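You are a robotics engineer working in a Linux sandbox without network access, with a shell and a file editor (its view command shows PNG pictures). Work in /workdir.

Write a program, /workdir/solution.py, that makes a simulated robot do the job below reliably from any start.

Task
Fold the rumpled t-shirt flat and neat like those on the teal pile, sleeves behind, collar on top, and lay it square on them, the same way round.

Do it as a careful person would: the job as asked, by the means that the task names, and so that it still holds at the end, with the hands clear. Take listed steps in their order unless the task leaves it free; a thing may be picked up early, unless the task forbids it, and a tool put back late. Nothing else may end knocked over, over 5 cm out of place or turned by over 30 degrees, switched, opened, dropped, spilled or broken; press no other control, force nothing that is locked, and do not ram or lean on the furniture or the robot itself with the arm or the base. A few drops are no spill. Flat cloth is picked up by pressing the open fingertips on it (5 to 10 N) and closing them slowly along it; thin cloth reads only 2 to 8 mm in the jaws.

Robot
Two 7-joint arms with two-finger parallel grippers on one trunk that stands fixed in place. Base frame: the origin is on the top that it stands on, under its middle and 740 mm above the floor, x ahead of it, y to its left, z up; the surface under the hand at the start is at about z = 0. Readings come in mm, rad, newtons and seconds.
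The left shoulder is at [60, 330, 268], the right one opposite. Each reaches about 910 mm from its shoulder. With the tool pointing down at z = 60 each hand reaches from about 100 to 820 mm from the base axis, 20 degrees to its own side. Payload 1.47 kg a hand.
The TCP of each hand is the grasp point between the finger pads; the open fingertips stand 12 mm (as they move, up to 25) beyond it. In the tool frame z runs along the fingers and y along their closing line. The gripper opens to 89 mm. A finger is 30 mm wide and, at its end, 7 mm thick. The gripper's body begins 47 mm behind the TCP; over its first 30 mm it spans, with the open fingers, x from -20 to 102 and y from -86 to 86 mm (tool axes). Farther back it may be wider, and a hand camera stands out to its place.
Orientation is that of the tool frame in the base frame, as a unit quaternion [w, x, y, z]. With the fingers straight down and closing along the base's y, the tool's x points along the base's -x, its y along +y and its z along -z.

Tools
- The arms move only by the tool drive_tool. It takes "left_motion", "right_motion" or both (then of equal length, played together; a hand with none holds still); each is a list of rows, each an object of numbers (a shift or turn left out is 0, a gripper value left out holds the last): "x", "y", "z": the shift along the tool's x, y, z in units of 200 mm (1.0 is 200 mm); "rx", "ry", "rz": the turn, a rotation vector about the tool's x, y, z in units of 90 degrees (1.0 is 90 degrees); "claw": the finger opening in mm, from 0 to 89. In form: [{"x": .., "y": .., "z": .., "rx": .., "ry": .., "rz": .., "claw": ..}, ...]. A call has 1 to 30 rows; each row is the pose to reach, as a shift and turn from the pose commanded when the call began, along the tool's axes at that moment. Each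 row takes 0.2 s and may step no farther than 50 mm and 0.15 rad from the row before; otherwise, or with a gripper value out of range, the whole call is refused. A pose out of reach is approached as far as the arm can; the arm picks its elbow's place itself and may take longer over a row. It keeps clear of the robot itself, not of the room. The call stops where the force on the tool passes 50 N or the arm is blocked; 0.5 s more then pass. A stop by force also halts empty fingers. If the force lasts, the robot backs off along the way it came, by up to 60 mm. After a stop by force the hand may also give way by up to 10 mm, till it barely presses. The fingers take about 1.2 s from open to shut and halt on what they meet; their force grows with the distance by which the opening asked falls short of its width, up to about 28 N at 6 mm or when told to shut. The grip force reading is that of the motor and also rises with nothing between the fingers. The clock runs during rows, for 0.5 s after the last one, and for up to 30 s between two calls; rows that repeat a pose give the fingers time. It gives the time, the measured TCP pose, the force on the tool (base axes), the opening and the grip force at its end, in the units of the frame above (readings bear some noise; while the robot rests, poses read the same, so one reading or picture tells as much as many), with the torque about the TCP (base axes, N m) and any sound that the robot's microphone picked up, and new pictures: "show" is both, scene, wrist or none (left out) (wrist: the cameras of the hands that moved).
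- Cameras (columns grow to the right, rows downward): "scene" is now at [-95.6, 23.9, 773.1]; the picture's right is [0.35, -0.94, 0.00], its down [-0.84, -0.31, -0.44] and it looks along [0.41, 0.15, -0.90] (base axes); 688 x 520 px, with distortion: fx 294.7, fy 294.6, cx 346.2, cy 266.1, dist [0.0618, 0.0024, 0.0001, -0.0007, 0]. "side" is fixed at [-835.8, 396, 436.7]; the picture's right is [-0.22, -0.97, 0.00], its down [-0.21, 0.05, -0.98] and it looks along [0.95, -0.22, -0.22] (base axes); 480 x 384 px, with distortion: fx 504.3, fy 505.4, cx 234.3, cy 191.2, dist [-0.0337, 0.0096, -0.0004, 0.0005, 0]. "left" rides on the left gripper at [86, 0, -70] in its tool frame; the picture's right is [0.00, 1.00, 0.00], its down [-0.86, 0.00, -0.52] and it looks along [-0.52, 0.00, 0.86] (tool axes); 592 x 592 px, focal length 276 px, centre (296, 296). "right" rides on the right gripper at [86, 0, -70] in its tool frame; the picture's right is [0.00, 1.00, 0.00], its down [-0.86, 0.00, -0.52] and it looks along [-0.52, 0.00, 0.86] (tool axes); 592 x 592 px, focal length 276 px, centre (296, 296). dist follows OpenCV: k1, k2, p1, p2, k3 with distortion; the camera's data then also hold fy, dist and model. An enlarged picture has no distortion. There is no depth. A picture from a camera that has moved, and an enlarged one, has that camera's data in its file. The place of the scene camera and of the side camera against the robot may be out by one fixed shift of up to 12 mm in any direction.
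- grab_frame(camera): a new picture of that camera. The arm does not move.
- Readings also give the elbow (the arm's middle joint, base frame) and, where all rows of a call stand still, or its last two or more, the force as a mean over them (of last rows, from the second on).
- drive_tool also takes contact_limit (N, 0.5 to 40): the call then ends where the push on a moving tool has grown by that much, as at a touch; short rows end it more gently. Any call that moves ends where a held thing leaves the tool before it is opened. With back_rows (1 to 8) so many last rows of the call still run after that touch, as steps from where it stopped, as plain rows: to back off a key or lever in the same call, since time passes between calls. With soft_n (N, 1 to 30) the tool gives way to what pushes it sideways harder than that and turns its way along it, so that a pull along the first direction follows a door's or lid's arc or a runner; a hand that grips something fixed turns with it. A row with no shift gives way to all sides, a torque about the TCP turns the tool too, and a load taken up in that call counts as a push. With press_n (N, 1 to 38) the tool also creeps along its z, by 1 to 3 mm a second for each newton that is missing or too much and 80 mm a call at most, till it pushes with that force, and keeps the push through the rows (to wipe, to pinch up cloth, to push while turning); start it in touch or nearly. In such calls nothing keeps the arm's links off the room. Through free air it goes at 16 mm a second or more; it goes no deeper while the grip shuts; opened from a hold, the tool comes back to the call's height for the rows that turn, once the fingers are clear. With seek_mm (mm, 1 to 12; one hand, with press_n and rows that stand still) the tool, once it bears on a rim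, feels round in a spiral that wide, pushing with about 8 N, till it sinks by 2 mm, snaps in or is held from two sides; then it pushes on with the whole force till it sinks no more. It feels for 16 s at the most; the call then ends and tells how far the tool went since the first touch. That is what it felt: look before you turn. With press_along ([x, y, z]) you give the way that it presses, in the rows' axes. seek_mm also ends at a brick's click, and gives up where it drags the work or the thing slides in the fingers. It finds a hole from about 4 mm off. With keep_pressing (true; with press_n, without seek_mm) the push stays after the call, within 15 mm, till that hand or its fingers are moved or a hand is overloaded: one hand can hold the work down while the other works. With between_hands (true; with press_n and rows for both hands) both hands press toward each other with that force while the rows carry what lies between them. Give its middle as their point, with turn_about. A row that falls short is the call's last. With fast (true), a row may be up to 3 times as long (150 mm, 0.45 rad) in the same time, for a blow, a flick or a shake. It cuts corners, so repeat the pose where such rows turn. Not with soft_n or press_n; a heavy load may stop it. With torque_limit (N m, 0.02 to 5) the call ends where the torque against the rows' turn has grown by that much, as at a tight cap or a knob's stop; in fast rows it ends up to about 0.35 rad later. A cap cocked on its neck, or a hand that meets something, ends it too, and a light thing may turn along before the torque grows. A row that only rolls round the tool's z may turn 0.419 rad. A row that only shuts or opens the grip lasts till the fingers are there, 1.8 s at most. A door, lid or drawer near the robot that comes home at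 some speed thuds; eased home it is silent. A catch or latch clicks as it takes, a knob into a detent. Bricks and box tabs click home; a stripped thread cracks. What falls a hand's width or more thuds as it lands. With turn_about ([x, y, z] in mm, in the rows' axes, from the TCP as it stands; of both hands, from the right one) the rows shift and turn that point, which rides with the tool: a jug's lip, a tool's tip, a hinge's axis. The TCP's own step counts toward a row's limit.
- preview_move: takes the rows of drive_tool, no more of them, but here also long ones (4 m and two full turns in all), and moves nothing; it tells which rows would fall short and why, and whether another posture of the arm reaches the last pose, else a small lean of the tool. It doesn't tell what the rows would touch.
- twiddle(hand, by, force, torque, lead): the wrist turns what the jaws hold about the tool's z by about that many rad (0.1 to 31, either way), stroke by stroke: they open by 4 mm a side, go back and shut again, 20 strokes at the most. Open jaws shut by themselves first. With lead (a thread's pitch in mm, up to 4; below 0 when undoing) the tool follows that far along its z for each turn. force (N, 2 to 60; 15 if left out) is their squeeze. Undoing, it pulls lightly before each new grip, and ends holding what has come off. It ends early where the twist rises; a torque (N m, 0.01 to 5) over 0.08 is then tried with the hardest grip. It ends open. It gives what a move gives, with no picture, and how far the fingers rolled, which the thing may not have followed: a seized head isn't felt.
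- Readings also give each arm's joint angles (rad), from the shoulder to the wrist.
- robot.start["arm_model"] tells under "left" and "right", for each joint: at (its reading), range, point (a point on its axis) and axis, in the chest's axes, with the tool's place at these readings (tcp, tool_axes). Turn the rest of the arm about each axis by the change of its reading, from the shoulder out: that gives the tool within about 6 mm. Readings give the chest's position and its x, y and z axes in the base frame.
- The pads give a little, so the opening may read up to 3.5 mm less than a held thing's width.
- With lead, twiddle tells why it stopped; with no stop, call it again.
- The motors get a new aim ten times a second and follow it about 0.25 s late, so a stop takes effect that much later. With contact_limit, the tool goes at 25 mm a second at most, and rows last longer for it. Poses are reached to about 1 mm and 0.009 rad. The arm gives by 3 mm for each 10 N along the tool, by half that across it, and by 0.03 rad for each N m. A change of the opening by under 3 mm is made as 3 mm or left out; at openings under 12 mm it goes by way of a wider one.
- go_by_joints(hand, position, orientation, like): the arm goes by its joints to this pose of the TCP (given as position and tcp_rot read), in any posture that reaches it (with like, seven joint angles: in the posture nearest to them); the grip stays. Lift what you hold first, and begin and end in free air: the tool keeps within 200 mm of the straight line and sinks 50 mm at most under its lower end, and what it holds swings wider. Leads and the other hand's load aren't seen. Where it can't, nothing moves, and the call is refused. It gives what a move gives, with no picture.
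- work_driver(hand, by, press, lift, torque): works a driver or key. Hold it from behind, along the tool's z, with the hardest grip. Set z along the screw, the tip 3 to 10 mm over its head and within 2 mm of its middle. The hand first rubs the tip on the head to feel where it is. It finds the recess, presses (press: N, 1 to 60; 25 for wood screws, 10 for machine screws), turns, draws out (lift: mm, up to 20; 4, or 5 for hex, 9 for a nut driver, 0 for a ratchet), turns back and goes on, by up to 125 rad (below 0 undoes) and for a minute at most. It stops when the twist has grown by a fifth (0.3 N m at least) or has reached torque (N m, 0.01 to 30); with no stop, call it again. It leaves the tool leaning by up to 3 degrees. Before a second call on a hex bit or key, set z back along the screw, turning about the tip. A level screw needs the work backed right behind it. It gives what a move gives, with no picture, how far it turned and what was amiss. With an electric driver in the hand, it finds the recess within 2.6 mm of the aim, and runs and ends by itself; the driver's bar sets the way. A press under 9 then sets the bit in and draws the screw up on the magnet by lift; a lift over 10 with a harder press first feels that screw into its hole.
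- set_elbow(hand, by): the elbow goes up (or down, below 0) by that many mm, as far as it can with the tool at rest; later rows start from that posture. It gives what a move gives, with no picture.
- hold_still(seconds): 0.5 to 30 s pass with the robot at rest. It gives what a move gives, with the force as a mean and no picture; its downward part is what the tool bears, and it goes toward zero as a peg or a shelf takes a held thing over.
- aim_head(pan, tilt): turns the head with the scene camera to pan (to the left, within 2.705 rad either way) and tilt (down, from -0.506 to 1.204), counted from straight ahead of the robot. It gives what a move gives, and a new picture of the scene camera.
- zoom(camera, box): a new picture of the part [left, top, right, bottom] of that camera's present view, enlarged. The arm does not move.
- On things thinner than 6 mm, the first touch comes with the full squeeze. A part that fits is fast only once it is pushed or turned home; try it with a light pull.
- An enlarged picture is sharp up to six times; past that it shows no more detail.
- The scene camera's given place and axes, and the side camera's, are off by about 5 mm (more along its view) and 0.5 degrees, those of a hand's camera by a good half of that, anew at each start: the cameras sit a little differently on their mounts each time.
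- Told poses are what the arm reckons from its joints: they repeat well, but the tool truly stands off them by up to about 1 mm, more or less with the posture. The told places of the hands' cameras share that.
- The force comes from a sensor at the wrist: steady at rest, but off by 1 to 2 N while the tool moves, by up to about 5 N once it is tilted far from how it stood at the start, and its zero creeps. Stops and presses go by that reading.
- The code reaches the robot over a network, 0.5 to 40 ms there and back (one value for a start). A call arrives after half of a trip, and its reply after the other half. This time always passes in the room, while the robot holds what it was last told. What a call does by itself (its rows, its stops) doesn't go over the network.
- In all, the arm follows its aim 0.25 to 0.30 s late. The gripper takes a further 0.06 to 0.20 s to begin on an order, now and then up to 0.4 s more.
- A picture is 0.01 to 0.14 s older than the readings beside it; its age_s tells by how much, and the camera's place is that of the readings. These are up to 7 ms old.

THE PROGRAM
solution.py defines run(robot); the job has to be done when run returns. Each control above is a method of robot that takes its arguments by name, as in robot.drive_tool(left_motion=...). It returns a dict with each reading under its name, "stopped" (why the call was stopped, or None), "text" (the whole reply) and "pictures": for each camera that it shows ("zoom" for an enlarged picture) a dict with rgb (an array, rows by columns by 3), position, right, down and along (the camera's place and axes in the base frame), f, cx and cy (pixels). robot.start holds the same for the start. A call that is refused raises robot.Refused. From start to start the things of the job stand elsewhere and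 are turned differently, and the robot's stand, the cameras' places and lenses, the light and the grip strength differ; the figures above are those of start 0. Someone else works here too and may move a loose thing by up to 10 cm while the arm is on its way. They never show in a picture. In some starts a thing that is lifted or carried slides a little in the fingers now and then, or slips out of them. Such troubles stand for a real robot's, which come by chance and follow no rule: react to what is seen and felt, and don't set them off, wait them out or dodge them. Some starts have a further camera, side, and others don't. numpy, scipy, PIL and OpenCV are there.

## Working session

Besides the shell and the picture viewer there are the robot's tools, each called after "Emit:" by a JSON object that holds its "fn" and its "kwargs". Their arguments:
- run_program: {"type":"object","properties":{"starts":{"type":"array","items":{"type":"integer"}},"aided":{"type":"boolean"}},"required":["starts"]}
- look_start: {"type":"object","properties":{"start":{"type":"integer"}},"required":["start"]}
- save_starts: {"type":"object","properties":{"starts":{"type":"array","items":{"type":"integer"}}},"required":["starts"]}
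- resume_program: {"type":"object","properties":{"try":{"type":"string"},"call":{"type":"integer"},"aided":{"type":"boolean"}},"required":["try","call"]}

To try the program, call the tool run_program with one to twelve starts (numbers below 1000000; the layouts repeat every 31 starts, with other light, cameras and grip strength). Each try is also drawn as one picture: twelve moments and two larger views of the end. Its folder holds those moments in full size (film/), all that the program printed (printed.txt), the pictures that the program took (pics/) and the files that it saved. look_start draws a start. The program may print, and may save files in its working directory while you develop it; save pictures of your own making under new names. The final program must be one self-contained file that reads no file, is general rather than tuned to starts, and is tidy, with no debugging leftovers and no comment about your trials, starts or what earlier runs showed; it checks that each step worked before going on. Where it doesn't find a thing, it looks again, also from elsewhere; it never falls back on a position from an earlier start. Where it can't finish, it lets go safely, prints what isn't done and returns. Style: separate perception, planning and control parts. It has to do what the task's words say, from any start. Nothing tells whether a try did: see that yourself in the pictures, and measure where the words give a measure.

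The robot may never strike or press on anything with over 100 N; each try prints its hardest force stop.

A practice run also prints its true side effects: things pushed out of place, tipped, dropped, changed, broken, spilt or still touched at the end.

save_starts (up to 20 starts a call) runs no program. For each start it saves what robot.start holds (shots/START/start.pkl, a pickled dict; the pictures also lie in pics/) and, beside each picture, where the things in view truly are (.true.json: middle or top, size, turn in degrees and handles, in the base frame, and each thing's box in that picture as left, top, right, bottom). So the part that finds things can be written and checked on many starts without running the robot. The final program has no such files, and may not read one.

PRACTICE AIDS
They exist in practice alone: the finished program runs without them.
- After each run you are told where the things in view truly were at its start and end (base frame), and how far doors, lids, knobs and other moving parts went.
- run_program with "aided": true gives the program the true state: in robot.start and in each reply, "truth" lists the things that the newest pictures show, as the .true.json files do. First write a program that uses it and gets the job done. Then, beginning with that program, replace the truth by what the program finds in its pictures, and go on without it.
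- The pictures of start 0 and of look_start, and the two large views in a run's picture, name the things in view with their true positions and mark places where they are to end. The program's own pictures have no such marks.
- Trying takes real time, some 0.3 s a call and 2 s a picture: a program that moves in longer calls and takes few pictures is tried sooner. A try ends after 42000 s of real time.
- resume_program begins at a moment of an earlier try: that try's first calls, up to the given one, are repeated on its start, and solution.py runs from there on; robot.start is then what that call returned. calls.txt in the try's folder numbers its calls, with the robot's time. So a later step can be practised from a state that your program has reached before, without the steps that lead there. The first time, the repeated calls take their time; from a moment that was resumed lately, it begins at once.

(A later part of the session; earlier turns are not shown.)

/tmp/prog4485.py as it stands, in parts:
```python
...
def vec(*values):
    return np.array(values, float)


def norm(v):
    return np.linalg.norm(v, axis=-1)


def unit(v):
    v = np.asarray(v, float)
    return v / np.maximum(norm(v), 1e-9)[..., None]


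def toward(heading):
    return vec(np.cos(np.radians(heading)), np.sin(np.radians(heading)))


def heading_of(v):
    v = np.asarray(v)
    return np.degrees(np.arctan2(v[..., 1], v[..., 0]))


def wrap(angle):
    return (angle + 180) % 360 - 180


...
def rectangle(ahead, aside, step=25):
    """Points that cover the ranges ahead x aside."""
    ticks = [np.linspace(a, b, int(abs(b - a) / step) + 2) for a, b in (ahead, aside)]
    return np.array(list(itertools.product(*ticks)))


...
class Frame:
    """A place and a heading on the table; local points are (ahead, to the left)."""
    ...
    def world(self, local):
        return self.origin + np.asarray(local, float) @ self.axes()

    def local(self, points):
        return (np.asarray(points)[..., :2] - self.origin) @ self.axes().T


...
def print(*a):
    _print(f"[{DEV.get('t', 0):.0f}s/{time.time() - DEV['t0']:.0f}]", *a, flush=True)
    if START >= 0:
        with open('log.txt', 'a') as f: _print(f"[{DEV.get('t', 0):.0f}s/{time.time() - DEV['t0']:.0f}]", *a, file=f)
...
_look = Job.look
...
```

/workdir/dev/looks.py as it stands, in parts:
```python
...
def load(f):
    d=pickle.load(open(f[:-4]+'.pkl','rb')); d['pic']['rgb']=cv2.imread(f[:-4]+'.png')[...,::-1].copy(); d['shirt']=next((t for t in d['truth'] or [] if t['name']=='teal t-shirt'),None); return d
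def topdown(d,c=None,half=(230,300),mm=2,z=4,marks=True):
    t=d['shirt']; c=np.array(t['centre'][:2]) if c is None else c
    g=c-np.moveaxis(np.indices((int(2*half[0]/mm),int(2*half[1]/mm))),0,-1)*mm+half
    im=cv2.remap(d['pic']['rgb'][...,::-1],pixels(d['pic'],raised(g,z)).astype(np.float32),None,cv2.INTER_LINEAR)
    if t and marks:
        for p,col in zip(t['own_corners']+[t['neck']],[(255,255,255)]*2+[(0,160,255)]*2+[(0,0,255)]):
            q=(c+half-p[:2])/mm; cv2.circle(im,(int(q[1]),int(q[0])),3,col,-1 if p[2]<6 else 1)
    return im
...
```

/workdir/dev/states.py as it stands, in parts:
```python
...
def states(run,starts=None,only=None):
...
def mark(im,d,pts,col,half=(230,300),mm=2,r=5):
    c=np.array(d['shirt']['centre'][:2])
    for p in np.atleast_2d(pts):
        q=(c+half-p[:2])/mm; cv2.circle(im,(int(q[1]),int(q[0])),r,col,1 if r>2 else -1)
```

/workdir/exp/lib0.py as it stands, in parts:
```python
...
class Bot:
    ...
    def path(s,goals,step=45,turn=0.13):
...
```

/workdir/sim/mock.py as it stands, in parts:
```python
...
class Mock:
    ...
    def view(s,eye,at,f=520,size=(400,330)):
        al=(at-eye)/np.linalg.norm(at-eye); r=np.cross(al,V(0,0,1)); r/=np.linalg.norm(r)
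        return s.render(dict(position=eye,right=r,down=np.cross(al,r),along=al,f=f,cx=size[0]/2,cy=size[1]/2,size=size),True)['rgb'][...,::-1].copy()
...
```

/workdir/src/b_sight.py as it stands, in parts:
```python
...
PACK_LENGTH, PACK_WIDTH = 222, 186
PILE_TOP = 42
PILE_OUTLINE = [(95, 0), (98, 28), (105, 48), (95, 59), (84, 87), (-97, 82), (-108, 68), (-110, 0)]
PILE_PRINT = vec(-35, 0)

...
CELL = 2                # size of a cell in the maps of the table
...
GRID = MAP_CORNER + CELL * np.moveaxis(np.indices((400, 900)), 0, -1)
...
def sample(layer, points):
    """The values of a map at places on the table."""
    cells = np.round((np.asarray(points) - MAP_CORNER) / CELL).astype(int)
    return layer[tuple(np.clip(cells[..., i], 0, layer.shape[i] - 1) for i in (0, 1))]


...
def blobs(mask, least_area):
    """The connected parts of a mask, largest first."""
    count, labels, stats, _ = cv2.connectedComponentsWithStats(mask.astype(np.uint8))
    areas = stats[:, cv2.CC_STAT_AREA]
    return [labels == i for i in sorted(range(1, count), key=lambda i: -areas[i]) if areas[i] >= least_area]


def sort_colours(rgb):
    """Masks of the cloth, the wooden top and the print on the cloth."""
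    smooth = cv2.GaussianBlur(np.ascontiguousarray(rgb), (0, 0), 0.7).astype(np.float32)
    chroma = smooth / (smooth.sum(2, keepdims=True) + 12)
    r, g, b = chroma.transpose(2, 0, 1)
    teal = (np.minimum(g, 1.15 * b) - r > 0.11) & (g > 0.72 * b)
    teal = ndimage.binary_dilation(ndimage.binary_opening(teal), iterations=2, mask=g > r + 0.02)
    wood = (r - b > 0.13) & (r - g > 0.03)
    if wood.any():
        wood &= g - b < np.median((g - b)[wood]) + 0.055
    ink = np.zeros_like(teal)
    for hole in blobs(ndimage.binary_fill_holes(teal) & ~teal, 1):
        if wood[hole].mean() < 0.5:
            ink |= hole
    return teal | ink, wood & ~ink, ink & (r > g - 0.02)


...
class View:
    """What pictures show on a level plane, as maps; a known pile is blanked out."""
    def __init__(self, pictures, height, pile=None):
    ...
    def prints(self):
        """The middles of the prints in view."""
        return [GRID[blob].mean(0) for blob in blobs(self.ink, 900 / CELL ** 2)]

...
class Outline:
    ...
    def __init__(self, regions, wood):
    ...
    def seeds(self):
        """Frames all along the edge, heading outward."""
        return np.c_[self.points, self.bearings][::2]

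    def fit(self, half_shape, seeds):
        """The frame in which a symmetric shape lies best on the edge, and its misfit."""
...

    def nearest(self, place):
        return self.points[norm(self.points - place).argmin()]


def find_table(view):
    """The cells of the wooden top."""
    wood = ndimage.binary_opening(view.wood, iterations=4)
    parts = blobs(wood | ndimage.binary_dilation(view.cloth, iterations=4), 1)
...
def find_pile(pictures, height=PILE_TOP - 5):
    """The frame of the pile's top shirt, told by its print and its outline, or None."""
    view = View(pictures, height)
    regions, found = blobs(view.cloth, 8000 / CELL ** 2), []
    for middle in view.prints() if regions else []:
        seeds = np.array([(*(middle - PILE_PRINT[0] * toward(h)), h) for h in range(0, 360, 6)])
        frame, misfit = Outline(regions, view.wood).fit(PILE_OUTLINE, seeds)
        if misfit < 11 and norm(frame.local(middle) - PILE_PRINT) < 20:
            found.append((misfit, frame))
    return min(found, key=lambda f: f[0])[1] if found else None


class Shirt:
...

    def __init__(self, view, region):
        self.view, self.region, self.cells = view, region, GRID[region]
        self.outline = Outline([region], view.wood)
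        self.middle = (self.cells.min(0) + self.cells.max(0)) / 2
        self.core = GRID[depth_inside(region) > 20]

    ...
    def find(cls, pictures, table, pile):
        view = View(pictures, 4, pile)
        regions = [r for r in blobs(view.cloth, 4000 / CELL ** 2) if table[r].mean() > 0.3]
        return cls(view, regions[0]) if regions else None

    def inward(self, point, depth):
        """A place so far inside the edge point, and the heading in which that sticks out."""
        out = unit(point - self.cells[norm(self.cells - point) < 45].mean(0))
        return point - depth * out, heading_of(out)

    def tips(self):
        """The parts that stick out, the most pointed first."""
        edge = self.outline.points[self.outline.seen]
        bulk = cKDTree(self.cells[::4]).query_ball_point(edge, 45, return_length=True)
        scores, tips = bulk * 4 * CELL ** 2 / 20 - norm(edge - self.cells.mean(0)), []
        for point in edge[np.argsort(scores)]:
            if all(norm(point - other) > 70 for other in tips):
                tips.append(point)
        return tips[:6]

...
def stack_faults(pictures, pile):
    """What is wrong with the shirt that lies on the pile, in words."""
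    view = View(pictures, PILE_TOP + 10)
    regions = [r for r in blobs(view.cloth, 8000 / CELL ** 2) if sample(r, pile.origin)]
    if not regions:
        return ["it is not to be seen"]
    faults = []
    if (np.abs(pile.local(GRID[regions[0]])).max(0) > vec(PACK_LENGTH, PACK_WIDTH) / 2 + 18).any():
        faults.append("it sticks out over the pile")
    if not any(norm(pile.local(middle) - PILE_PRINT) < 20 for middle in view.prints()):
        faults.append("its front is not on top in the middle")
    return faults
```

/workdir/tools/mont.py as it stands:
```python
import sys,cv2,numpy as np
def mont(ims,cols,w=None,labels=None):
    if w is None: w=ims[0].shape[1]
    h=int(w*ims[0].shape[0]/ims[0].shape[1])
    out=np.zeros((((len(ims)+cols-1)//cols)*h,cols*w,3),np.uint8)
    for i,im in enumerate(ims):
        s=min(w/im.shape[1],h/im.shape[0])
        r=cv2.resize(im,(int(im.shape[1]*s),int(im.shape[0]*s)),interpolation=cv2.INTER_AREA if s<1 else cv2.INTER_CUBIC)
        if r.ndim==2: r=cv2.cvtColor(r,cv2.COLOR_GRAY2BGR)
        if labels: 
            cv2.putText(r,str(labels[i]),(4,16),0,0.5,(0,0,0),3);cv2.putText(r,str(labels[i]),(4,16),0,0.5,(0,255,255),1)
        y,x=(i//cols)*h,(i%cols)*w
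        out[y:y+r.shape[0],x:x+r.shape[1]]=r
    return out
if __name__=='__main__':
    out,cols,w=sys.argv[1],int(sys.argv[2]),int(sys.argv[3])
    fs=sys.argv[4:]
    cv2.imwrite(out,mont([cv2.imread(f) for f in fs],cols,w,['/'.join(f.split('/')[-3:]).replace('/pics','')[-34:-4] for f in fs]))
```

```bash
cd /workdir; cat dev/overlay.py dev/x10.py dev/runmock.py dev/states.py /tmp/p4.py; ls runs
```

```text
# ---- development overlay
import os, pickle, time
DEV = dict(t0=time.time(), n=0, truth=None, hook=None, cheat=False)
try:
    START = int(os.path.basename(os.getcwd()).split('start')[1].split('_')[0])
except Exception:
    START = -1
_print = print
def print(*a):
    _print(f"[{DEV.get('t', 0):.0f}s/{time.time() - DEV['t0']:.0f}]", *a, flush=True)
    if START >= 0:
        with open('log.txt', 'a') as f: _print(f"[{DEV.get('t', 0):.0f}s/{time.time() - DEV['t0']:.0f}]", *a, file=f)
def keep(tag, pic, **more):
    DEV['n'] += 1
    if START >= 0 or DEV.get('dir'):
        name = f"{DEV.get('dir', '.')}/{DEV['n']:03d}_{tag.replace(' ', '')}"
        cv2.imwrite(name + '.png', pic['rgb'][..., ::-1])
        pickle.dump(dict(pic={k: v for k, v in pic.items() if k != 'rgb'}, truth=DEV['truth'], **more), open(name + '.pkl', 'wb'))
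_call = Body.call
def call(self, tool, **k):
    r = _call(self, tool, **k); DEV['t'] = r.get('t', DEV.get('t', 0))
    if r.get('truth'): DEV['truth'] = r['truth']
    if r.get('stopped'): print('   stopped:', r['stopped'])
    for line in r.get('text', '').split('\n'):
        if any(w in line for w in ('reach', 'sound', 'slid', 'thud')): print('   !', line[:200])
    return r
Body.call = call
def state(b, tag):
    print('  ', tag, *[f"{h[0]}: {b.tip(h).round()} o={b.now[h + '_opening']} F={b.now[h + '_contact_force']}" for h in HANDS])
def true_shirt():
    return next((t for t in DEV['truth'] or [] if t['name'] == 'teal t-shirt'), None)
def scene(job, tag, at):
    b = job.body
    if DEV['hook']: return DEV['hook'](tag)
    d = np.array(at, float) - (-100, 0, 780); pan, tilt = np.arctan2(d[1], d[0] + 60), min(1.2, np.arctan2(-d[2], norm(d[:2])))
    if abs(pan - b.now['head pan, tilt'][0]) + abs(tilt - b.now['head pan, tilt'][1]) > 0.35: b.call('aim_head', pan=float(pan), tilt=float(tilt))
    b.call('grab_frame', camera='scene')
    keep(tag + '_scene', b.call('zoom', camera='scene', box=[140, 105, 548, 415])['pictures']['zoom'])
    t = true_shirt()
    if t: print('      truth', {k: t[k] for k in ('own_corners', 'neck', 'top_z')})
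_look = Job.look
def look(self, place):
    p = _look(self, place); pile = self.planner and self.planner.pile
    keep('look', p, pile=pile and (pile.origin, pile.heading)); return p
Job.look = look
_mp = Job.measure_pile
def measure_pile(self, place):
    r = _mp(self, place)
    print('pile', r and (self.planner.pile.origin.round(1), round(self.planner.pile.heading, 1), self.planner.sides), [(t['centre'], t['yaw'] + 90) for t in DEV['truth'] or [] if t['name'].startswith('folded')])
    return r
Job.measure_pile = measure_pile
_options = Job.options
def options(self, shirt):
    if shirt:
        n, m = shirt.neck(); c, hm = shirt.hem(); e = shirt.ends(); t = true_shirt()
        print(f"shirt at {shirt.middle.round()} area {len(shirt.cells) * 4 / 100:.0f} seen {shirt.outline.seen.mean():.2f} len {norm(e[0] - e[1]):.0f} neck {n.origin.round()} {n.heading:.0f} fit {m:.1f} up {shirt.front_up(n)} prints {[n.local(p).round().tolist() for p in shirt.view.prints()]} hem {c.round().tolist()} fit {hm:.1f}")
        if t: print('      truth', {k: t[k] for k in ('own_corners', 'neck', 'top_z')})
        if t and DEV['cheat']:
            global NECK_MISFIT, HEM_MISFIT
            C = np.array(t['own_corners'])[:2, :2]; N = np.array(t['neck'][:2]); o = shirt.outline; seeds = o.seeds(); NECK_MISFIT = HEM_MISFIT = 0
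            near = seeds[norm(seeds[:, :2] - N) < 20]
            if len(near):
                n2, m2 = o.fit(NECK_OUTLINE, near); print(f'      cheat neck {n2.origin.round()} {n2.heading:.0f} fit {m2:.1f}')
                if norm(n2.origin - N) < 25 and sample(shirt.region, n2.world(rectangle((-130, -50), (-100, 100)))).mean() > .95:
                    shirt.neck = lambda: (n2, m2); NECK_MISFIT = 7.5
            if norm(C[0] - C[1]) > 250 and all(norm(o.nearest(p) - p) < 14 for p in (C[0], C[1], C.mean(0))):
                all_seeds = o.seeds; o.seeds = lambda: seeds[norm(seeds[:, :2] - C.mean(0)) < 40]; c, hm = shirt.hem(); o.seeds = all_seeds
                print('      cheat hem', c.round().tolist(), round(hm, 1))
                if min(norm(c - C).max(), norm(c[::-1] - C).max()) < 55: shirt.hem = lambda: (c, hm); HEM_MISFIT = 11
    for e in _options(self, shirt):
        if e is None: print('   an option has no plan')
        yield e
Job.options = options
_co = Job.carry_out
def carry_out(self, e, shirt):
    print('ERRAND', e.name, e.hands, 'pinch', e.pinch.centre.round(), round(e.pinch.heading), round(e.pinch.gap), 'landing', e.landing[0].centre.round(), e.landing[-3].centre.round(), round(e.landing[0].heading), e.plan.flips)
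    DEV.update(job=self, errand=e, legs=0)
    _co(self, e, shirt)
Job.carry_out = carry_out
_pinch = Body.pinch
def pinch(self, hands, opening):
    try: _pinch(self, hands, opening)
    finally:
        state(self, 'pinched'); DEV['legs'] = 1
        if DEV['hook']: DEV['hook']('pinched')
        elif DEV['errand'].name in ('halve', 'stack'):
            for h in hands: keep('pinched_' + h, self.picture(h))
Body.pinch = pinch
_ch = Body.check_hold
def check_hold(self, hands):
    if DEV['legs']:
        DEV['legs'] += 1; e = DEV['errand']; state(self, 'held')
        if DEV['hook'] or e.name in ('halve', 'stack') or DEV['legs'] == (3 if e.widest else 2):
            scene(DEV['job'], e.name, raised(e.landing[0].centre, 170))
            if e.name == 'stack' and not DEV['hook']: keep('held', self.picture(hands[0]))
    _ch(self, hands)
Body.check_hold = check_hold
_sf = stack_faults
def stack_faults(pictures, pile):
    r = _sf(pictures, pile); t = true_shirt(); print('STACKED', r, t)
    if t: print('   local corners', pile.local(np.array(t.get('corners', [[0, 0]]))).round().tolist(), 'neck', pile.local(np.array(t['neck'])).round())
    return r


# ---- experiment 10
DEV['cheat'] = True
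ROUNDS = 9
VAR = max(START, 0) % 3
FOLDING = [(-112, 255), (-102, 220), (100, 12)]
def zigzag2(frame, sense, gap, path, roll):
    *turns, (end, low) = path
    r = tuple(sorted(-sense * x for x in roll))
    return [stop_at(frame, sense * a, h, gap, pitch=LEVEL) for a, h in turns] + [
        stop_at(frame, sense * end, low, gap, roll=r, pitch=LEVEL), stop_at(frame, sense * (end + 10), low + 55, gap, roll=r, pitch=LEVEL), stop_at(frame, sense * end, 180, max(gap, 260))]
def halvings(self, gap, sense, fold=False):
    body, sleeves = rectangle((-170, 170), (-120, 120)), rectangle((-255, 255), (-70, 70))
    for need in (True, False):
      for site in itertools.islice(self.sites(np.r_[body, sleeves], (90, 75, 105, 60, 120)), 14):
        landing = zigzag2(site, -sense, gap, FOLDING, (0, 30, 45)) if fold else zigzag2(site, sense, gap, HALVING, [(0, 30, 45), (-15, 0, 15), (-30, -15, 0)][VAR])
        if self.postures.plan(landing, HANDS, self.postures.rest) and (not need or self.stack(Frame(site.origin, site.heading + 90 * sense))):
            DEV['site'] = Frame(site.origin, site.heading + 90 * sense); yield landing
Planner.halvings = halvings
def fold(self, neck):
    places = neck.world([(-203, 115), (-203, -115)])
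    return first_of(self.settle(Errand("halve", HANDS, pinch, 45, lambda gap, l=l: self.halvings(gap, -1 if l == 0 else 1, True))) for pinch, l in pair_pinches(places))
def options2(self, shirt):
    gen = options(self, shirt)
    if shirt is None: yield from gen; return
    _halve, _stack = Planner.halve, Planner.stack
    def halve(pl, shoulders, up):
        neck = shirt.neck()[0]
        if up and sample(shirt.region, neck.world(rectangle((-235, -60), (-135, 135)))).mean() > .97:
            e = fold(pl, neck); print('   FOLD LINE', bool(e))
            if e: DEV['kind'] = 'fold'; return e
        DEV['kind'] = 'z'; return _halve(pl, shoulders, up)
    Planner.halve = halve
    try:
        first = None
        if self.last == 'halve' and shirt.view.prints():
            DEV['halves'] = DEV.get('halves', 0) + 1; site = DEV['site']
            print('   HALVED', DEV['kind'], VAR, 'site', site.origin.round(), site.heading, 'prints', [site.local(p).round() for p in shirt.view.prints()], 'extent', site.local(shirt.cells).min(0).round(), site.local(shirt.cells).max(0).round())
            t = true_shirt()
            if t: print('      local neck', site.local(np.array(t['neck'])).round(), 'corners', site.local(np.array(t['own_corners'])).round().tolist())
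            pack = Frame(shirt.view.prints()[0] + 35 * toward(site.heading), site.heading)
            if DEV['halves'] > (DEV['kind'] == 'z' and START % 2):
                first = self.planner.stack(pack); print('   stack planned', bool(first))
        e = first or first_of(gen)
    finally: Planner.halve = _halve
    yield e
Job.options = options2
_adv = Job.advance
def advance(self):
    r = _adv(self)
    if self.last == 'stack': scene(self, 'final', raised(self.planner.pile.origin, 50)); return True
    return r
Job.advance = advance
import sys,os,time,subprocess,traceback; os.environ['OMP_NUM_THREADS']='1'; sys.path[:0]=['/workdir/sim']
from mock import *; import ctl
def load(extra=()):
    import types,glob
    m=types.ModuleType('prog'); sys.modules['prog']=m
    src=''.join(open(f).read() for f in sorted(glob.glob('/workdir/src/*.py'))+list(extra))
    open(f'/tmp/prog{os.getpid()}.py','w').write(src); exec(compile(src,f'/tmp/prog{os.getpid()}.py','exec'),m.__dict__); return m
if __name__=='__main__':
    start=int(sys.argv[1]); kw=eval('dict('+(sys.argv[2] if len(sys.argv)>2 else '')+')')
    P=load(["/workdir/dev/overlay.py"]+sys.argv[3:]); P.ROUNDS=kw.pop('rounds',8); P.DEV['cheat']=kw.pop('cheat',False)
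    P.PILE_OUTLINE=[(99,0),(103,30),(114,56),(100,94),(-114,94),(-114,0)]; P.NECK_OUTLINE=[(0,0),(4,30),(15,56),(-17,146)]; P.NECK_TO_PRINT=133
    m=Mock(start,aided=True,**{'lg':13,**kw}); m.check=lambda:None; d=f'/tmp/mock{start}'; os.system(f'rm -rf {d}; mkdir {d}'); P.DEV['dir']=d; P.DEV['hook']=lambda tag:m.shot(tag)
    _l=P.Job.options
    def options(self,shirt): m.shot('look',True); return _l(self,shirt)
    P.Job.options=options
    try: P.run(m)
    except BaseException: traceback.print_exc()
    m.shot('end',True); print(m.score()); m.save(f'/workdir/view/m{start}.png',8,250)
"""All shirt states seen in runs, as (name, after, Shirt, truth, picture record)."""
import sys; sys.path.insert(0,'/workdir/dev'); from looks import *
def states(run,starts=None,only=None):
    for folder in sorted(glob.glob(f'/workdir/runs/{run}_start*')):
        s=int(folder.split('start')[1])
        if starts and s not in starts: continue
        fs=sorted(glob.glob(folder+'/[0-9]*.png')); last='start'
        for f,g in zip(fs,fs[1:]+['']):
            if 'look' in f and 'look' not in g:
                if only and last not in only: continue
                d=load(f)
                if d['shirt'] and d['pile']:
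                    sh=Shirt.find([d['pic']],np.ones(GRID.shape[:2],bool),Frame(*d['pile']))
                    if sh: yield f"{s}/{os.path.basename(f)[:3]}",last,sh,d['shirt'],d
            elif 'scene' in f: last=os.path.basename(f)[4:].split('_')[0]
def mark(im,d,pts,col,half=(230,300),mm=2,r=5):
    c=np.array(d['shirt']['centre'][:2])
    for p in np.atleast_2d(pts):
        q=(c+half-p[:2])/mm; cv2.circle(im,(int(q[1]),int(q[0])),r,col,1 if r>2 else -1)
import sys; sys.path.insert(0,'/workdir/dev'); from states import *
ims=[];lab=[]
for n,last,sh,t,d in states('010',only=['spread','turnover']):
    im=topdown(d); h=sh.hem(); s=sh.shoulders()
    if h is not None: mark(im,d,h,(0,255,255))
    if s is not None: mark(im,d,s,(255,0,255))
    if last=='turnover':
        laid=Frame(vec(t['centre'][0]-20,t['centre'][1]),0); r=sh.body(laid); print(n,r)
        if r: p=sh.print_in(r[0]); print(p); mark(im,d,r[0].world([(p[0]-98,s*125) for s in(1,0,-1)]),(0,0,255))
    ims.append(im); lab.append(n)
cv2.imwrite('view/a.png',mont(ims,6,300,lab))
for f in sorted(glob.glob('runs/010_start*/00[1-4]_look.png')):
    d=load(f); p=find_pile([d['pic']]); T=[t for t in d['truth'] or [] if t['name'].startswith('folded')]
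    if p and T:
        T=max(T,key=lambda t:t['centre'][2]); v=View([d['pic']],PILE_TOP-5); print(f[14:-9],p.local(np.array(T['centre'])).round(1),round(wrap(p.heading-T['yaw']-90),1),[p.local(c.mean(0)).round() for c in v.prints()])
002_start1
004_start7
005_start2
005_start4
005_start7
006_start7
007_start1
007_start104
007_start106
007_start11
007_start13
007_start2
007_start33
007_start42
007_start44
007_start7
007_start73
007_start75
008_start1
008_start11
008_start13
008_start19
008_start30
008_start38
008_start42
008_start44
008_start61
008_start7
008_start73
008_start75
009_start1
009_start11
009_start126
009_start13
009_start2
009_start20
009_start30
009_start33
009_start5
009_start64
009_start7
009_start95
010_start0
010_start1
010_start12
010_start13
010_start2
010_start22
010_start25
010_start28
010_start29
010_start3
010_start4
010_start7
```

```bash
cd /workdir; cat dev/looks.py; cat > /tmp/p5.py <<'E'
import sys; sys.path.insert(0,'/workdir/dev'); from states import *
ims=[];lab=[]
for n,last,sh,t,d in states('010',[1,28,2,3,25,29]):
    ims.append(topdown(d)); lab.append(n+' '+last)
cv2.imwrite('view/a.png',mont(ims,9,220,lab)); print(len(ims))
E
python /tmp/p5.py
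```

```text
"""looks.py out cols run starts... : top-down maps of every look that preceded an errand"""
import sys,glob,pickle,os,re; os.environ['OMP_NUM_THREADS']='1'; sys.path[:0]=['/workdir/tools']
exec(''.join(open(f).read() for f in sorted(glob.glob('/workdir/src/[ab]*.py'))))
from mont import mont
def load(f):
    d=pickle.load(open(f[:-4]+'.pkl','rb')); d['pic']['rgb']=cv2.imread(f[:-4]+'.png')[...,::-1].copy(); d['shirt']=next((t for t in d['truth'] or [] if t['name']=='teal t-shirt'),None); return d
def topdown(d,c=None,half=(230,300),mm=2,z=4,marks=True):
    t=d['shirt']; c=np.array(t['centre'][:2]) if c is None else c
    g=c-np.moveaxis(np.indices((int(2*half[0]/mm),int(2*half[1]/mm))),0,-1)*mm+half
    im=cv2.remap(d['pic']['rgb'][...,::-1],pixels(d['pic'],raised(g,z)).astype(np.float32),None,cv2.INTER_LINEAR)
    if t and marks:
        for p,col in zip(t['own_corners']+[t['neck']],[(255,255,255)]*2+[(0,160,255)]*2+[(0,0,255)]):
            q=(c+half-p[:2])/mm; cv2.circle(im,(int(q[1]),int(q[0])),3,col,-1 if p[2]<6 else 1)
    return im
if __name__=='__main__':
    out,cols,run=sys.argv[1:4]; ims=[];lab=[]
    for s in sys.argv[4:]:
        fs=sorted(glob.glob(f'/workdir/runs/{run}_start{s}/[0-9]*.png')); last='start'
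        for f,g in zip(fs,fs[1:]+['']):
            if 'look' in f and 'look' not in g:
                d=load(f)
                if d['shirt']: ims.append(topdown(d)); lab.append(f"{s}/{os.path.basename(f)[:3]} {last}")
            elif 'scene' in f: last=os.path.basename(f)[4:].split('_')[0]
    cv2.imwrite(out,mont(ims,int(cols),ims[0].shape[1],lab))
50
```

View /workdir/view/a.png

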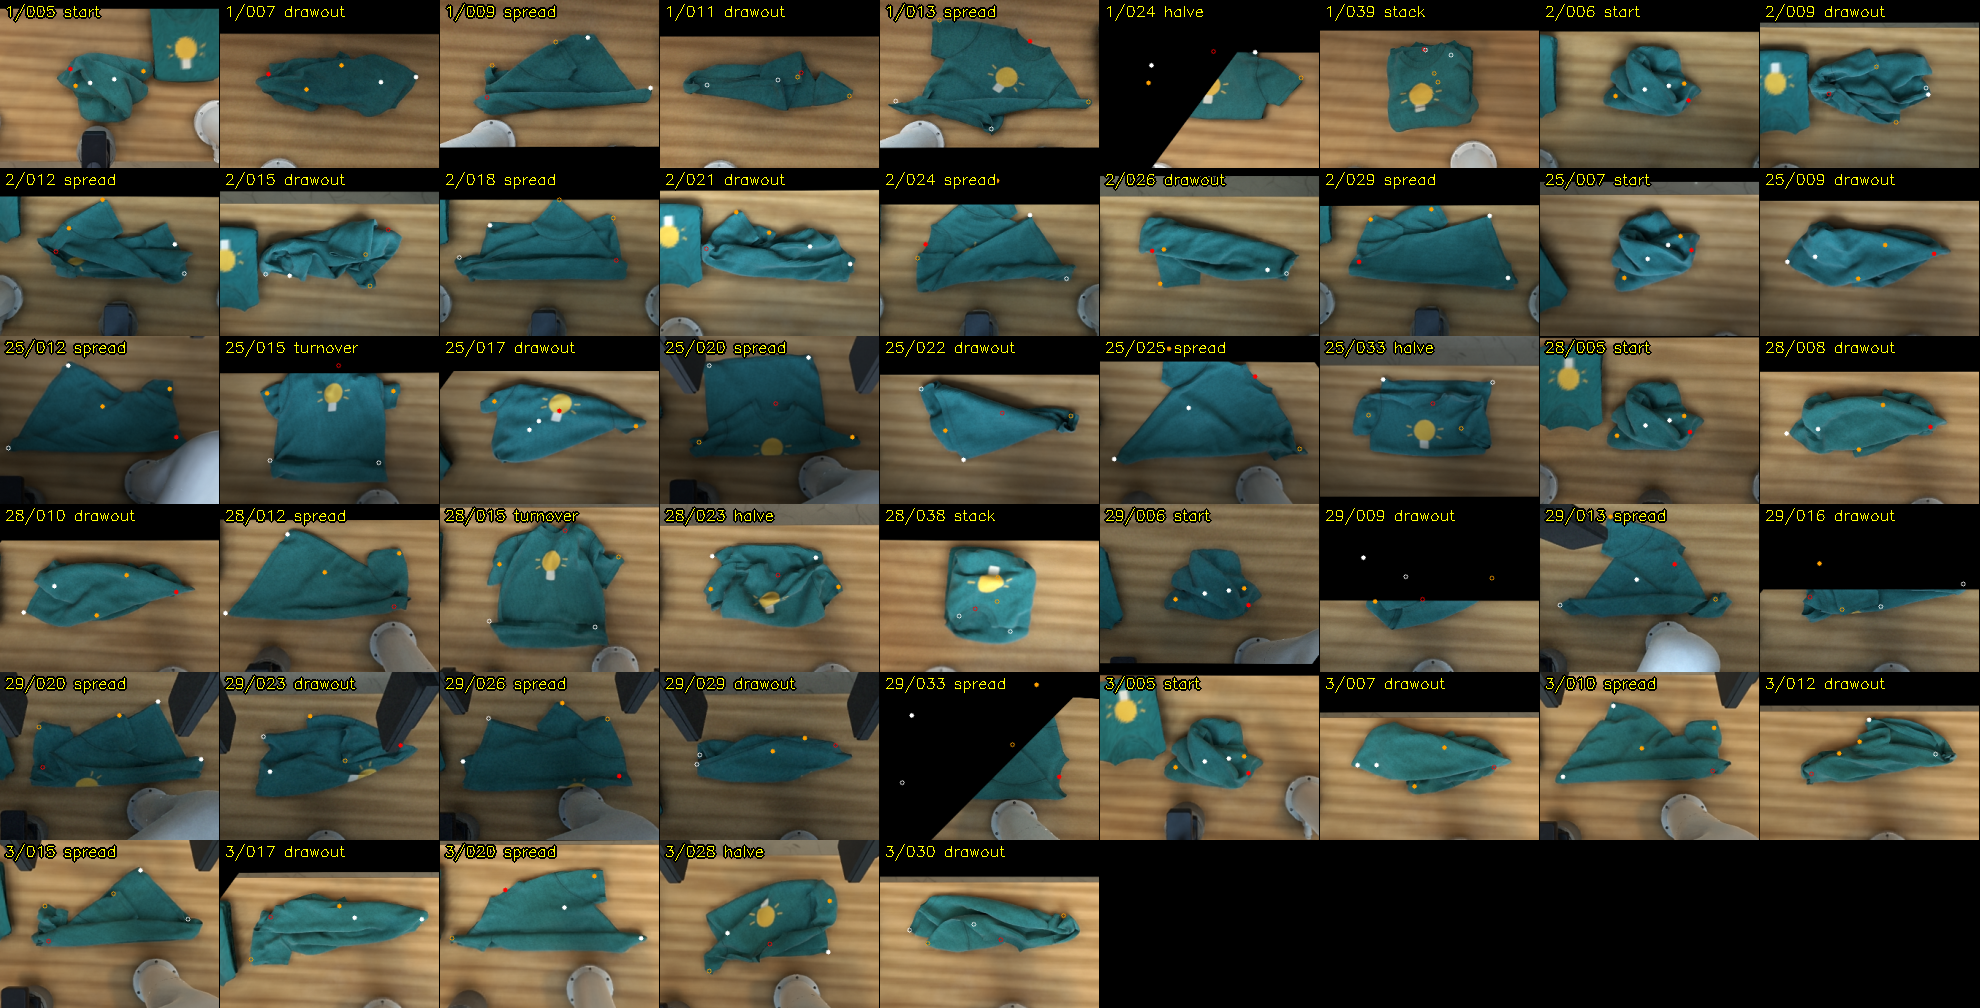

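```bash
cd /workdir; python - <<'E'
s=open('src/b_sight.py').read()
def rep(a,b):
    global s
    assert s.count(a)==1,(s.count(a),a); s=s.replace(a,b)
rep(s[s.index('PILE_PRINT = vec'):s.index('\n\n# ====')],'''PILE_PRINT = vec(-28, 0)

# Half of the open shirt's upper edge, from the middle of the collar.
NECK_OUTLINE = [(0, 0), (3, 30), (12, 52), (0, 64), (-27, 140)]
BODY_WIDTH, BODY_LENGTH, SLEEVE_SPAN = 320, 412, 526
SHOULDER_SPAN, HEM_SPAN, FOLD_SPAN = 250, 272, 245      # between the two hands' pinches
PRINT_RADIUS, PRINT_TO_FOLD = 28, 98
''')
rep("ink & (r > g - 0.02)","ink & (r > b + 0.1)")
rep('''        """The middles of the prints in view."""
        return [GRID[blob].mean(0) for blob in blobs(self.ink, 900 / CELL ** 2)]''','''        """The cells of each print in view."""
        return [GRID[blob] for blob in blobs(self.ink, 800 / CELL ** 2)]''')
rep("    for middle in view.prints() if regions else []:\n","    for middle in [cells.mean(0) for cells in view.prints() if regions]:\n")
rep("for middle in view.prints()):","for middle in [cells.mean(0) for cells in view.prints()]):")
rep('''def sort_colours(rgb):''','''def straight_line(points, least_length):
    """The line through most of the points as a frame, or None if they cover too little of it."""
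    if len(points) < 20:
        return None
    pairs = itertools.combinations(points[np.linspace(0, len(points) - 1, 12).astype(int)], 2)
    on = max((np.abs(Frame(a, heading_of(b - a)).local(points)[:, 1]) < 4 for a, b in pairs), key=np.sum)
    middle = points[on].mean(0)
    line = Frame(middle, heading_of(np.linalg.svd(points[on] - middle, full_matrices=False)[2][0]))
    covered = 10 * len(np.unique(line.local(points[on])[:, 0] // 10))
    return line if covered >= least_length else None


def sort_colours(rgb):''')
rep('''    def nearest(self, place):
        return self.points[norm(self.points - place).argmin()]
''','''    def nearest(self, place):
        return self.points[norm(self.points - place).argmin()]

    def facing(self, heading):
        """The points at which the edge faces this way."""
        return self.points[self.normals @ toward(heading) > 0.85]
''')
a=s.index('    def tips(self):'); b=s.index('def stack_faults')
s=s[:a]+'''    def covers(self, frame, ahead, aside):
        return sample(self.region, frame.world(rectangle(ahead, aside, 10))).mean() > 0.96

    def corners(self):
        """Where along the outline parts stick out, the most pointed first."""
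        edge, found = self.outline.points, []
        bulk = cKDTree(self.cells[::4]).query_ball_point(edge, 45, return_length=True) * 4 * CELL ** 2
        for i in np.argsort(bulk):
            if bulk[i] < 2500 and all(norm(edge[i] - edge[k]) > 60 for k in found):
                found.append(i)
        return found

    def tips(self):
        """Places to hang the shirt from, the pointed and outlying ones first."""
        edge, tips = self.outline.points[self.outline.seen], []
        bulk = cKDTree(self.cells[::4]).query_ball_point(edge, 45, return_length=True) * 4 * CELL ** 2
        for point in edge[np.argsort(bulk / 20 - norm(edge - self.cells.mean(0)))]:
            if all(norm(point - other) > 70 for other in tips):
                tips.append(point)
        return tips[:6]

    def ends(self):
        """The two places on the edge that lie farthest apart."""
        edge = self.outline.points[::2]
        apart = norm(edge[:, None] - edge)
        return edge[list(np.unravel_index(apart.argmax(), apart.shape))]

    def shoulders(self, most_misfit):
        """Where to pinch the shoulders, if the collar's shape shows in the outline."""
        neck, misfit = self.outline.fit(NECK_OUTLINE, self.outline.seeds())
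        if misfit > most_misfit or not self.covers(neck, (-90, -45), (-90, 90)):
            return None
        ahead = np.interp(SHOULDER_SPAN / 2, *np.array(NECK_OUTLINE).T[::-1])
        edges = [self.outline.nearest(neck.world((ahead, side * SHOULDER_SPAN / 2))) for side in (1, -1)]
        return np.array(edges) - 14 * toward(neck.heading)

    def hem(self):
        """Where to pinch the hem: a straight edge from a square corner to another corner."""
        edge, found = self.outline.points, []
        for a, b in itertools.permutations(self.corners(), 2):
            length = norm(edge[a] - edge[b])
            if not 190 < length < BODY_WIDTH + 20:
                continue
            way = 1 if (b - a) % len(edge) < len(edge) / 2 else -1
            onward, back = (edge[(a + k * np.arange(len(edge) // 3)) % len(edge)] for k in (way, -way))
            onward = onward[:np.argmax(norm(onward - edge[a]) > 0.66 * length)]
            line, side = straight_line(onward, 0.52 * length), straight_line(back[5:45], 45)
            if line is None or side is None:
                continue
            aslant = abs(wrap(2 * (line.heading - side.heading) - 180)) / 2
            astray = abs(line.local(edge[b])[1])
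            if aslant < 28 and astray < 40:
                along = toward(line.heading) * np.sign(line.local(edge[b])[0])
                inside = unit(back[40] - edge[a])
                far = self.inward(edge[b], 24)[0]
                found.append((aslant + astray + abs(length - 285) / 4, [edge[a] + 20 * along + 11 * inside, far]))
        return np.array(min(found, key=lambda f: f[0])[1]) if found else None

    def body(self, heading):
        """The frame on the middle line of a shirt that lies open with its collar about this way."""
        guess, sides = Frame(self.cells.mean(0), heading), []
        for side in (1, -1):
            points = self.outline.facing(heading + 90 * side)
            sides.append(straight_line(points[np.abs(guess.local(points)[:, 1] - side * 155) < 40], 70))
        if not all(sides):
            return None
        turns = [wrap(2 * (line.heading - heading)) / 2 for line in sides]
        body = Frame((sides[0].origin + sides[1].origin) / 2, heading + np.mean(turns))
        width = body.local(sides[0].origin)[1] - body.local(sides[1].origin)[1]
        return body if abs(turns[0] - turns[1]) < 20 and -45 < width - BODY_WIDTH < 20 else None

    def print_in(self, frame):
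        """The print's middle in a frame that heads to the collar, told by its lower rim."""
        for cells in map(frame.local, self.view.prints()):
            rim = np.percentile(cells[:, 0], 1)
            return vec(rim + PRINT_RADIUS, np.median(cells[cells[:, 0] < rim + PRINT_RADIUS, 1]))
        return None

    def fold_line(self, body):
        """The frame on the line about which to halve the open shirt, if its front is up."""
        middle = self.print_in(body)
        if middle is None or abs(middle[1]) > 30:
            return None
        fold = Frame(body.world((middle[0] - PRINT_TO_FOLD, middle[1] / 2)), body.heading)
        return fold if self.covers(fold, (-30, 50), (-130, 130)) else None

    def end_places(self, body, end, span):
        """Where to pinch the open shirt at its collar end (1) or its hem (-1)."""
        cells, places = body.local(self.cells[sample(self.table_depth, self.cells) > 0]), []
        for aside in (span / 2, -span / 2):
            strip = cells[np.abs(cells[:, 1] - aside) < 4, 0]
            if not len(strip):
                return None
            places.append((end * ((end * strip).max() - 15), aside))
        return body.world(places)

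    def pack(self, heading):
        """The frame of the shirt if it lies neatly halved, front up, with its collar about this way."""
        fold = straight_line(self.outline.facing(heading + 180), 170)
        if fold is None:
            return None
        frame = Frame(fold.origin, heading + wrap(2 * (fold.heading - 90 - heading)) / 2)
        middle, cells = self.print_in(frame), frame.local(self.cells)
        if middle is None:
            return None
        length = cells[np.abs(cells[:, 1] - middle[1]) < 70, 0].max()
        pack = Frame(frame.world((length / 2, middle[1])), frame.heading)
        neat = abs(length - PACK_LENGTH) < 22 and abs(middle[0] - length / 2 - PILE_PRINT[0]) < 22
        return pack if neat and self.covers(pack, (-90, 60), (-135, 135)) else None


'''+s[b:]
rep("def __init__(self, view, region):\n        self.view, self.region, self.cells = view, region, GRID[region]","def __init__(self, view, region, table):\n        self.view, self.region, self.table, self.cells = view, region, table, GRID[region]")
rep("cls(view, regions[0])","cls(view, regions[0], table)")
rep("self.cells[sample(self.table_depth, self.cells) > 0]","GRID[self.region & self.table]")
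open('src/b_sight.py','w').write(s)
E
cat > /tmp/p4.py <<'E'
import sys; sys.path.insert(0,'/workdir/dev'); from states import *
ims=[];lab=[]
for n,last,sh,t,d in states('010',only=['spread','turnover']):
    im=topdown(d); h=sh.hem(); s=sh.shoulders(4.2)
    if h is not None: mark(im,d,h,(0,255,255))
    if s is not None: mark(im,d,s,(255,0,255))
    if last=='turnover':
        r=sh.body(0); print(n,r)
        if r:
            f=sh.fold_line(r); print(f, sh.print_in(r))
            if f: mark(im,d,f.world([(0,s*122) for s in(1,0,-1)]),(0,0,255))
    ims.append(im); lab.append(n)
cv2.imwrite('view/a.png',mont(ims,6,300,lab))
for f in sorted(glob.glob('runs/010_start*/00[1-4]_look.png')):
    d=load(f); p=find_pile([d['pic']]); T=[t for t in d['truth'] or [] if t['name'].startswith('folded')]
    if p and T:
        T=max(T,key=lambda t:t['centre'][2]); v=View([d['pic']],PILE_TOP-5); print(f[14:-9],p.local(np.array(T['centre'])).round(1),round(wrap(p.heading-T['yaw']-90),1),[p.local(c.mean(0)).round() for c in v.prints()])
E
python /tmp/p4.py
```

```text
12/017 None
25/015 Frame(origin=array([ 239.06123662, -203.3812042 ]), heading=np.float64(-4.21667910147778))
Frame(origin=array([ 287.41611067, -205.50251022]), heading=np.float64(-4.21667910147778)) [146.37995945   2.87979664]
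28/015 Frame(origin=array([ 228.00870005, -163.76051968]), heading=np.float64(-0.8528959536200915))
Frame(origin=array([ 257.8875947 , -161.40958303]), heading=np.float64(-0.8528959536200915)) [127.84058992   5.59086455]
0/003 [-5.9  3.9] 0.6 [array([-30.,   3.])]
1/002 [-6.1 -1.1] 0.7 [array([-29.,   5.])]
1/003 [-5.7 -3.5] 0.7 [array([-29.,   3.])]
12/001 [5.4 3.5] -0.8 [array([-26.,  -1.])]
12/003 [6.8 3.6] 0.1 [array([-26.,   2.])]
12/004 [5.4 4.5] -1.1 [array([-26.,  -0.])]
13/001 [4.5 1.9] 0.9 [array([-25.,   1.])]
2/001 [0.1 2.3] 0.9 [array([-24.,   2.])]
2/003 [-0.9  3.1] 0.9 [array([-25.,   2.])]
2/004 [0.4 2. ] 0.6 [array([-24.,   2.])]
22/001 [ 3.5 -3. ] -0.1 [array([-26.,   1.])]
22/003 [ 2.2 -1.4] 1.4 [array([-26.,   2.])]
22/004 [ 3.1 -2.4] -0.1 [array([-26.,   2.])]
25/001 [1.2 0.6] 0.9 [array([-24.,   3.])]
25/004 [-3.9 -5.6] 0.9 [array([-27.,  -0.])]
28/001 [ 2.4 -1. ] -0.2 [array([-25.,   3.])]
28/003 [ 2.  -2.2] 0.1 [array([-25.,   2.])]
28/004 [ 2. -1.] 0.1 [array([-26.,   3.])]
29/001 [ 2.2 -2. ] 1.7 [array([-23.,   4.])]
29/003 [-2.4 -3.5] 1.4 [array([-26.,   2.])]
29/004 [ 2.  -2.9] 1.4 [array([-24.,   3.])]
3/001 [5.  7.4] 1.0 [array([-23.,   8.])]
3/003 [3.7 1.8] 0.1 [array([-26.,   3.])]
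3/004 [5.6 7.8] 0.4 [array([-23.,   8.])]
4/001 [-0.4 -2. ] 0.6 [array([-24.,   3.])]
7/002 [0.6 2.1] 0.8 [array([-29.,   4.])]
7/003 [ 3.1 -2.4] 2.0 [array([-26.,   1.])]
```

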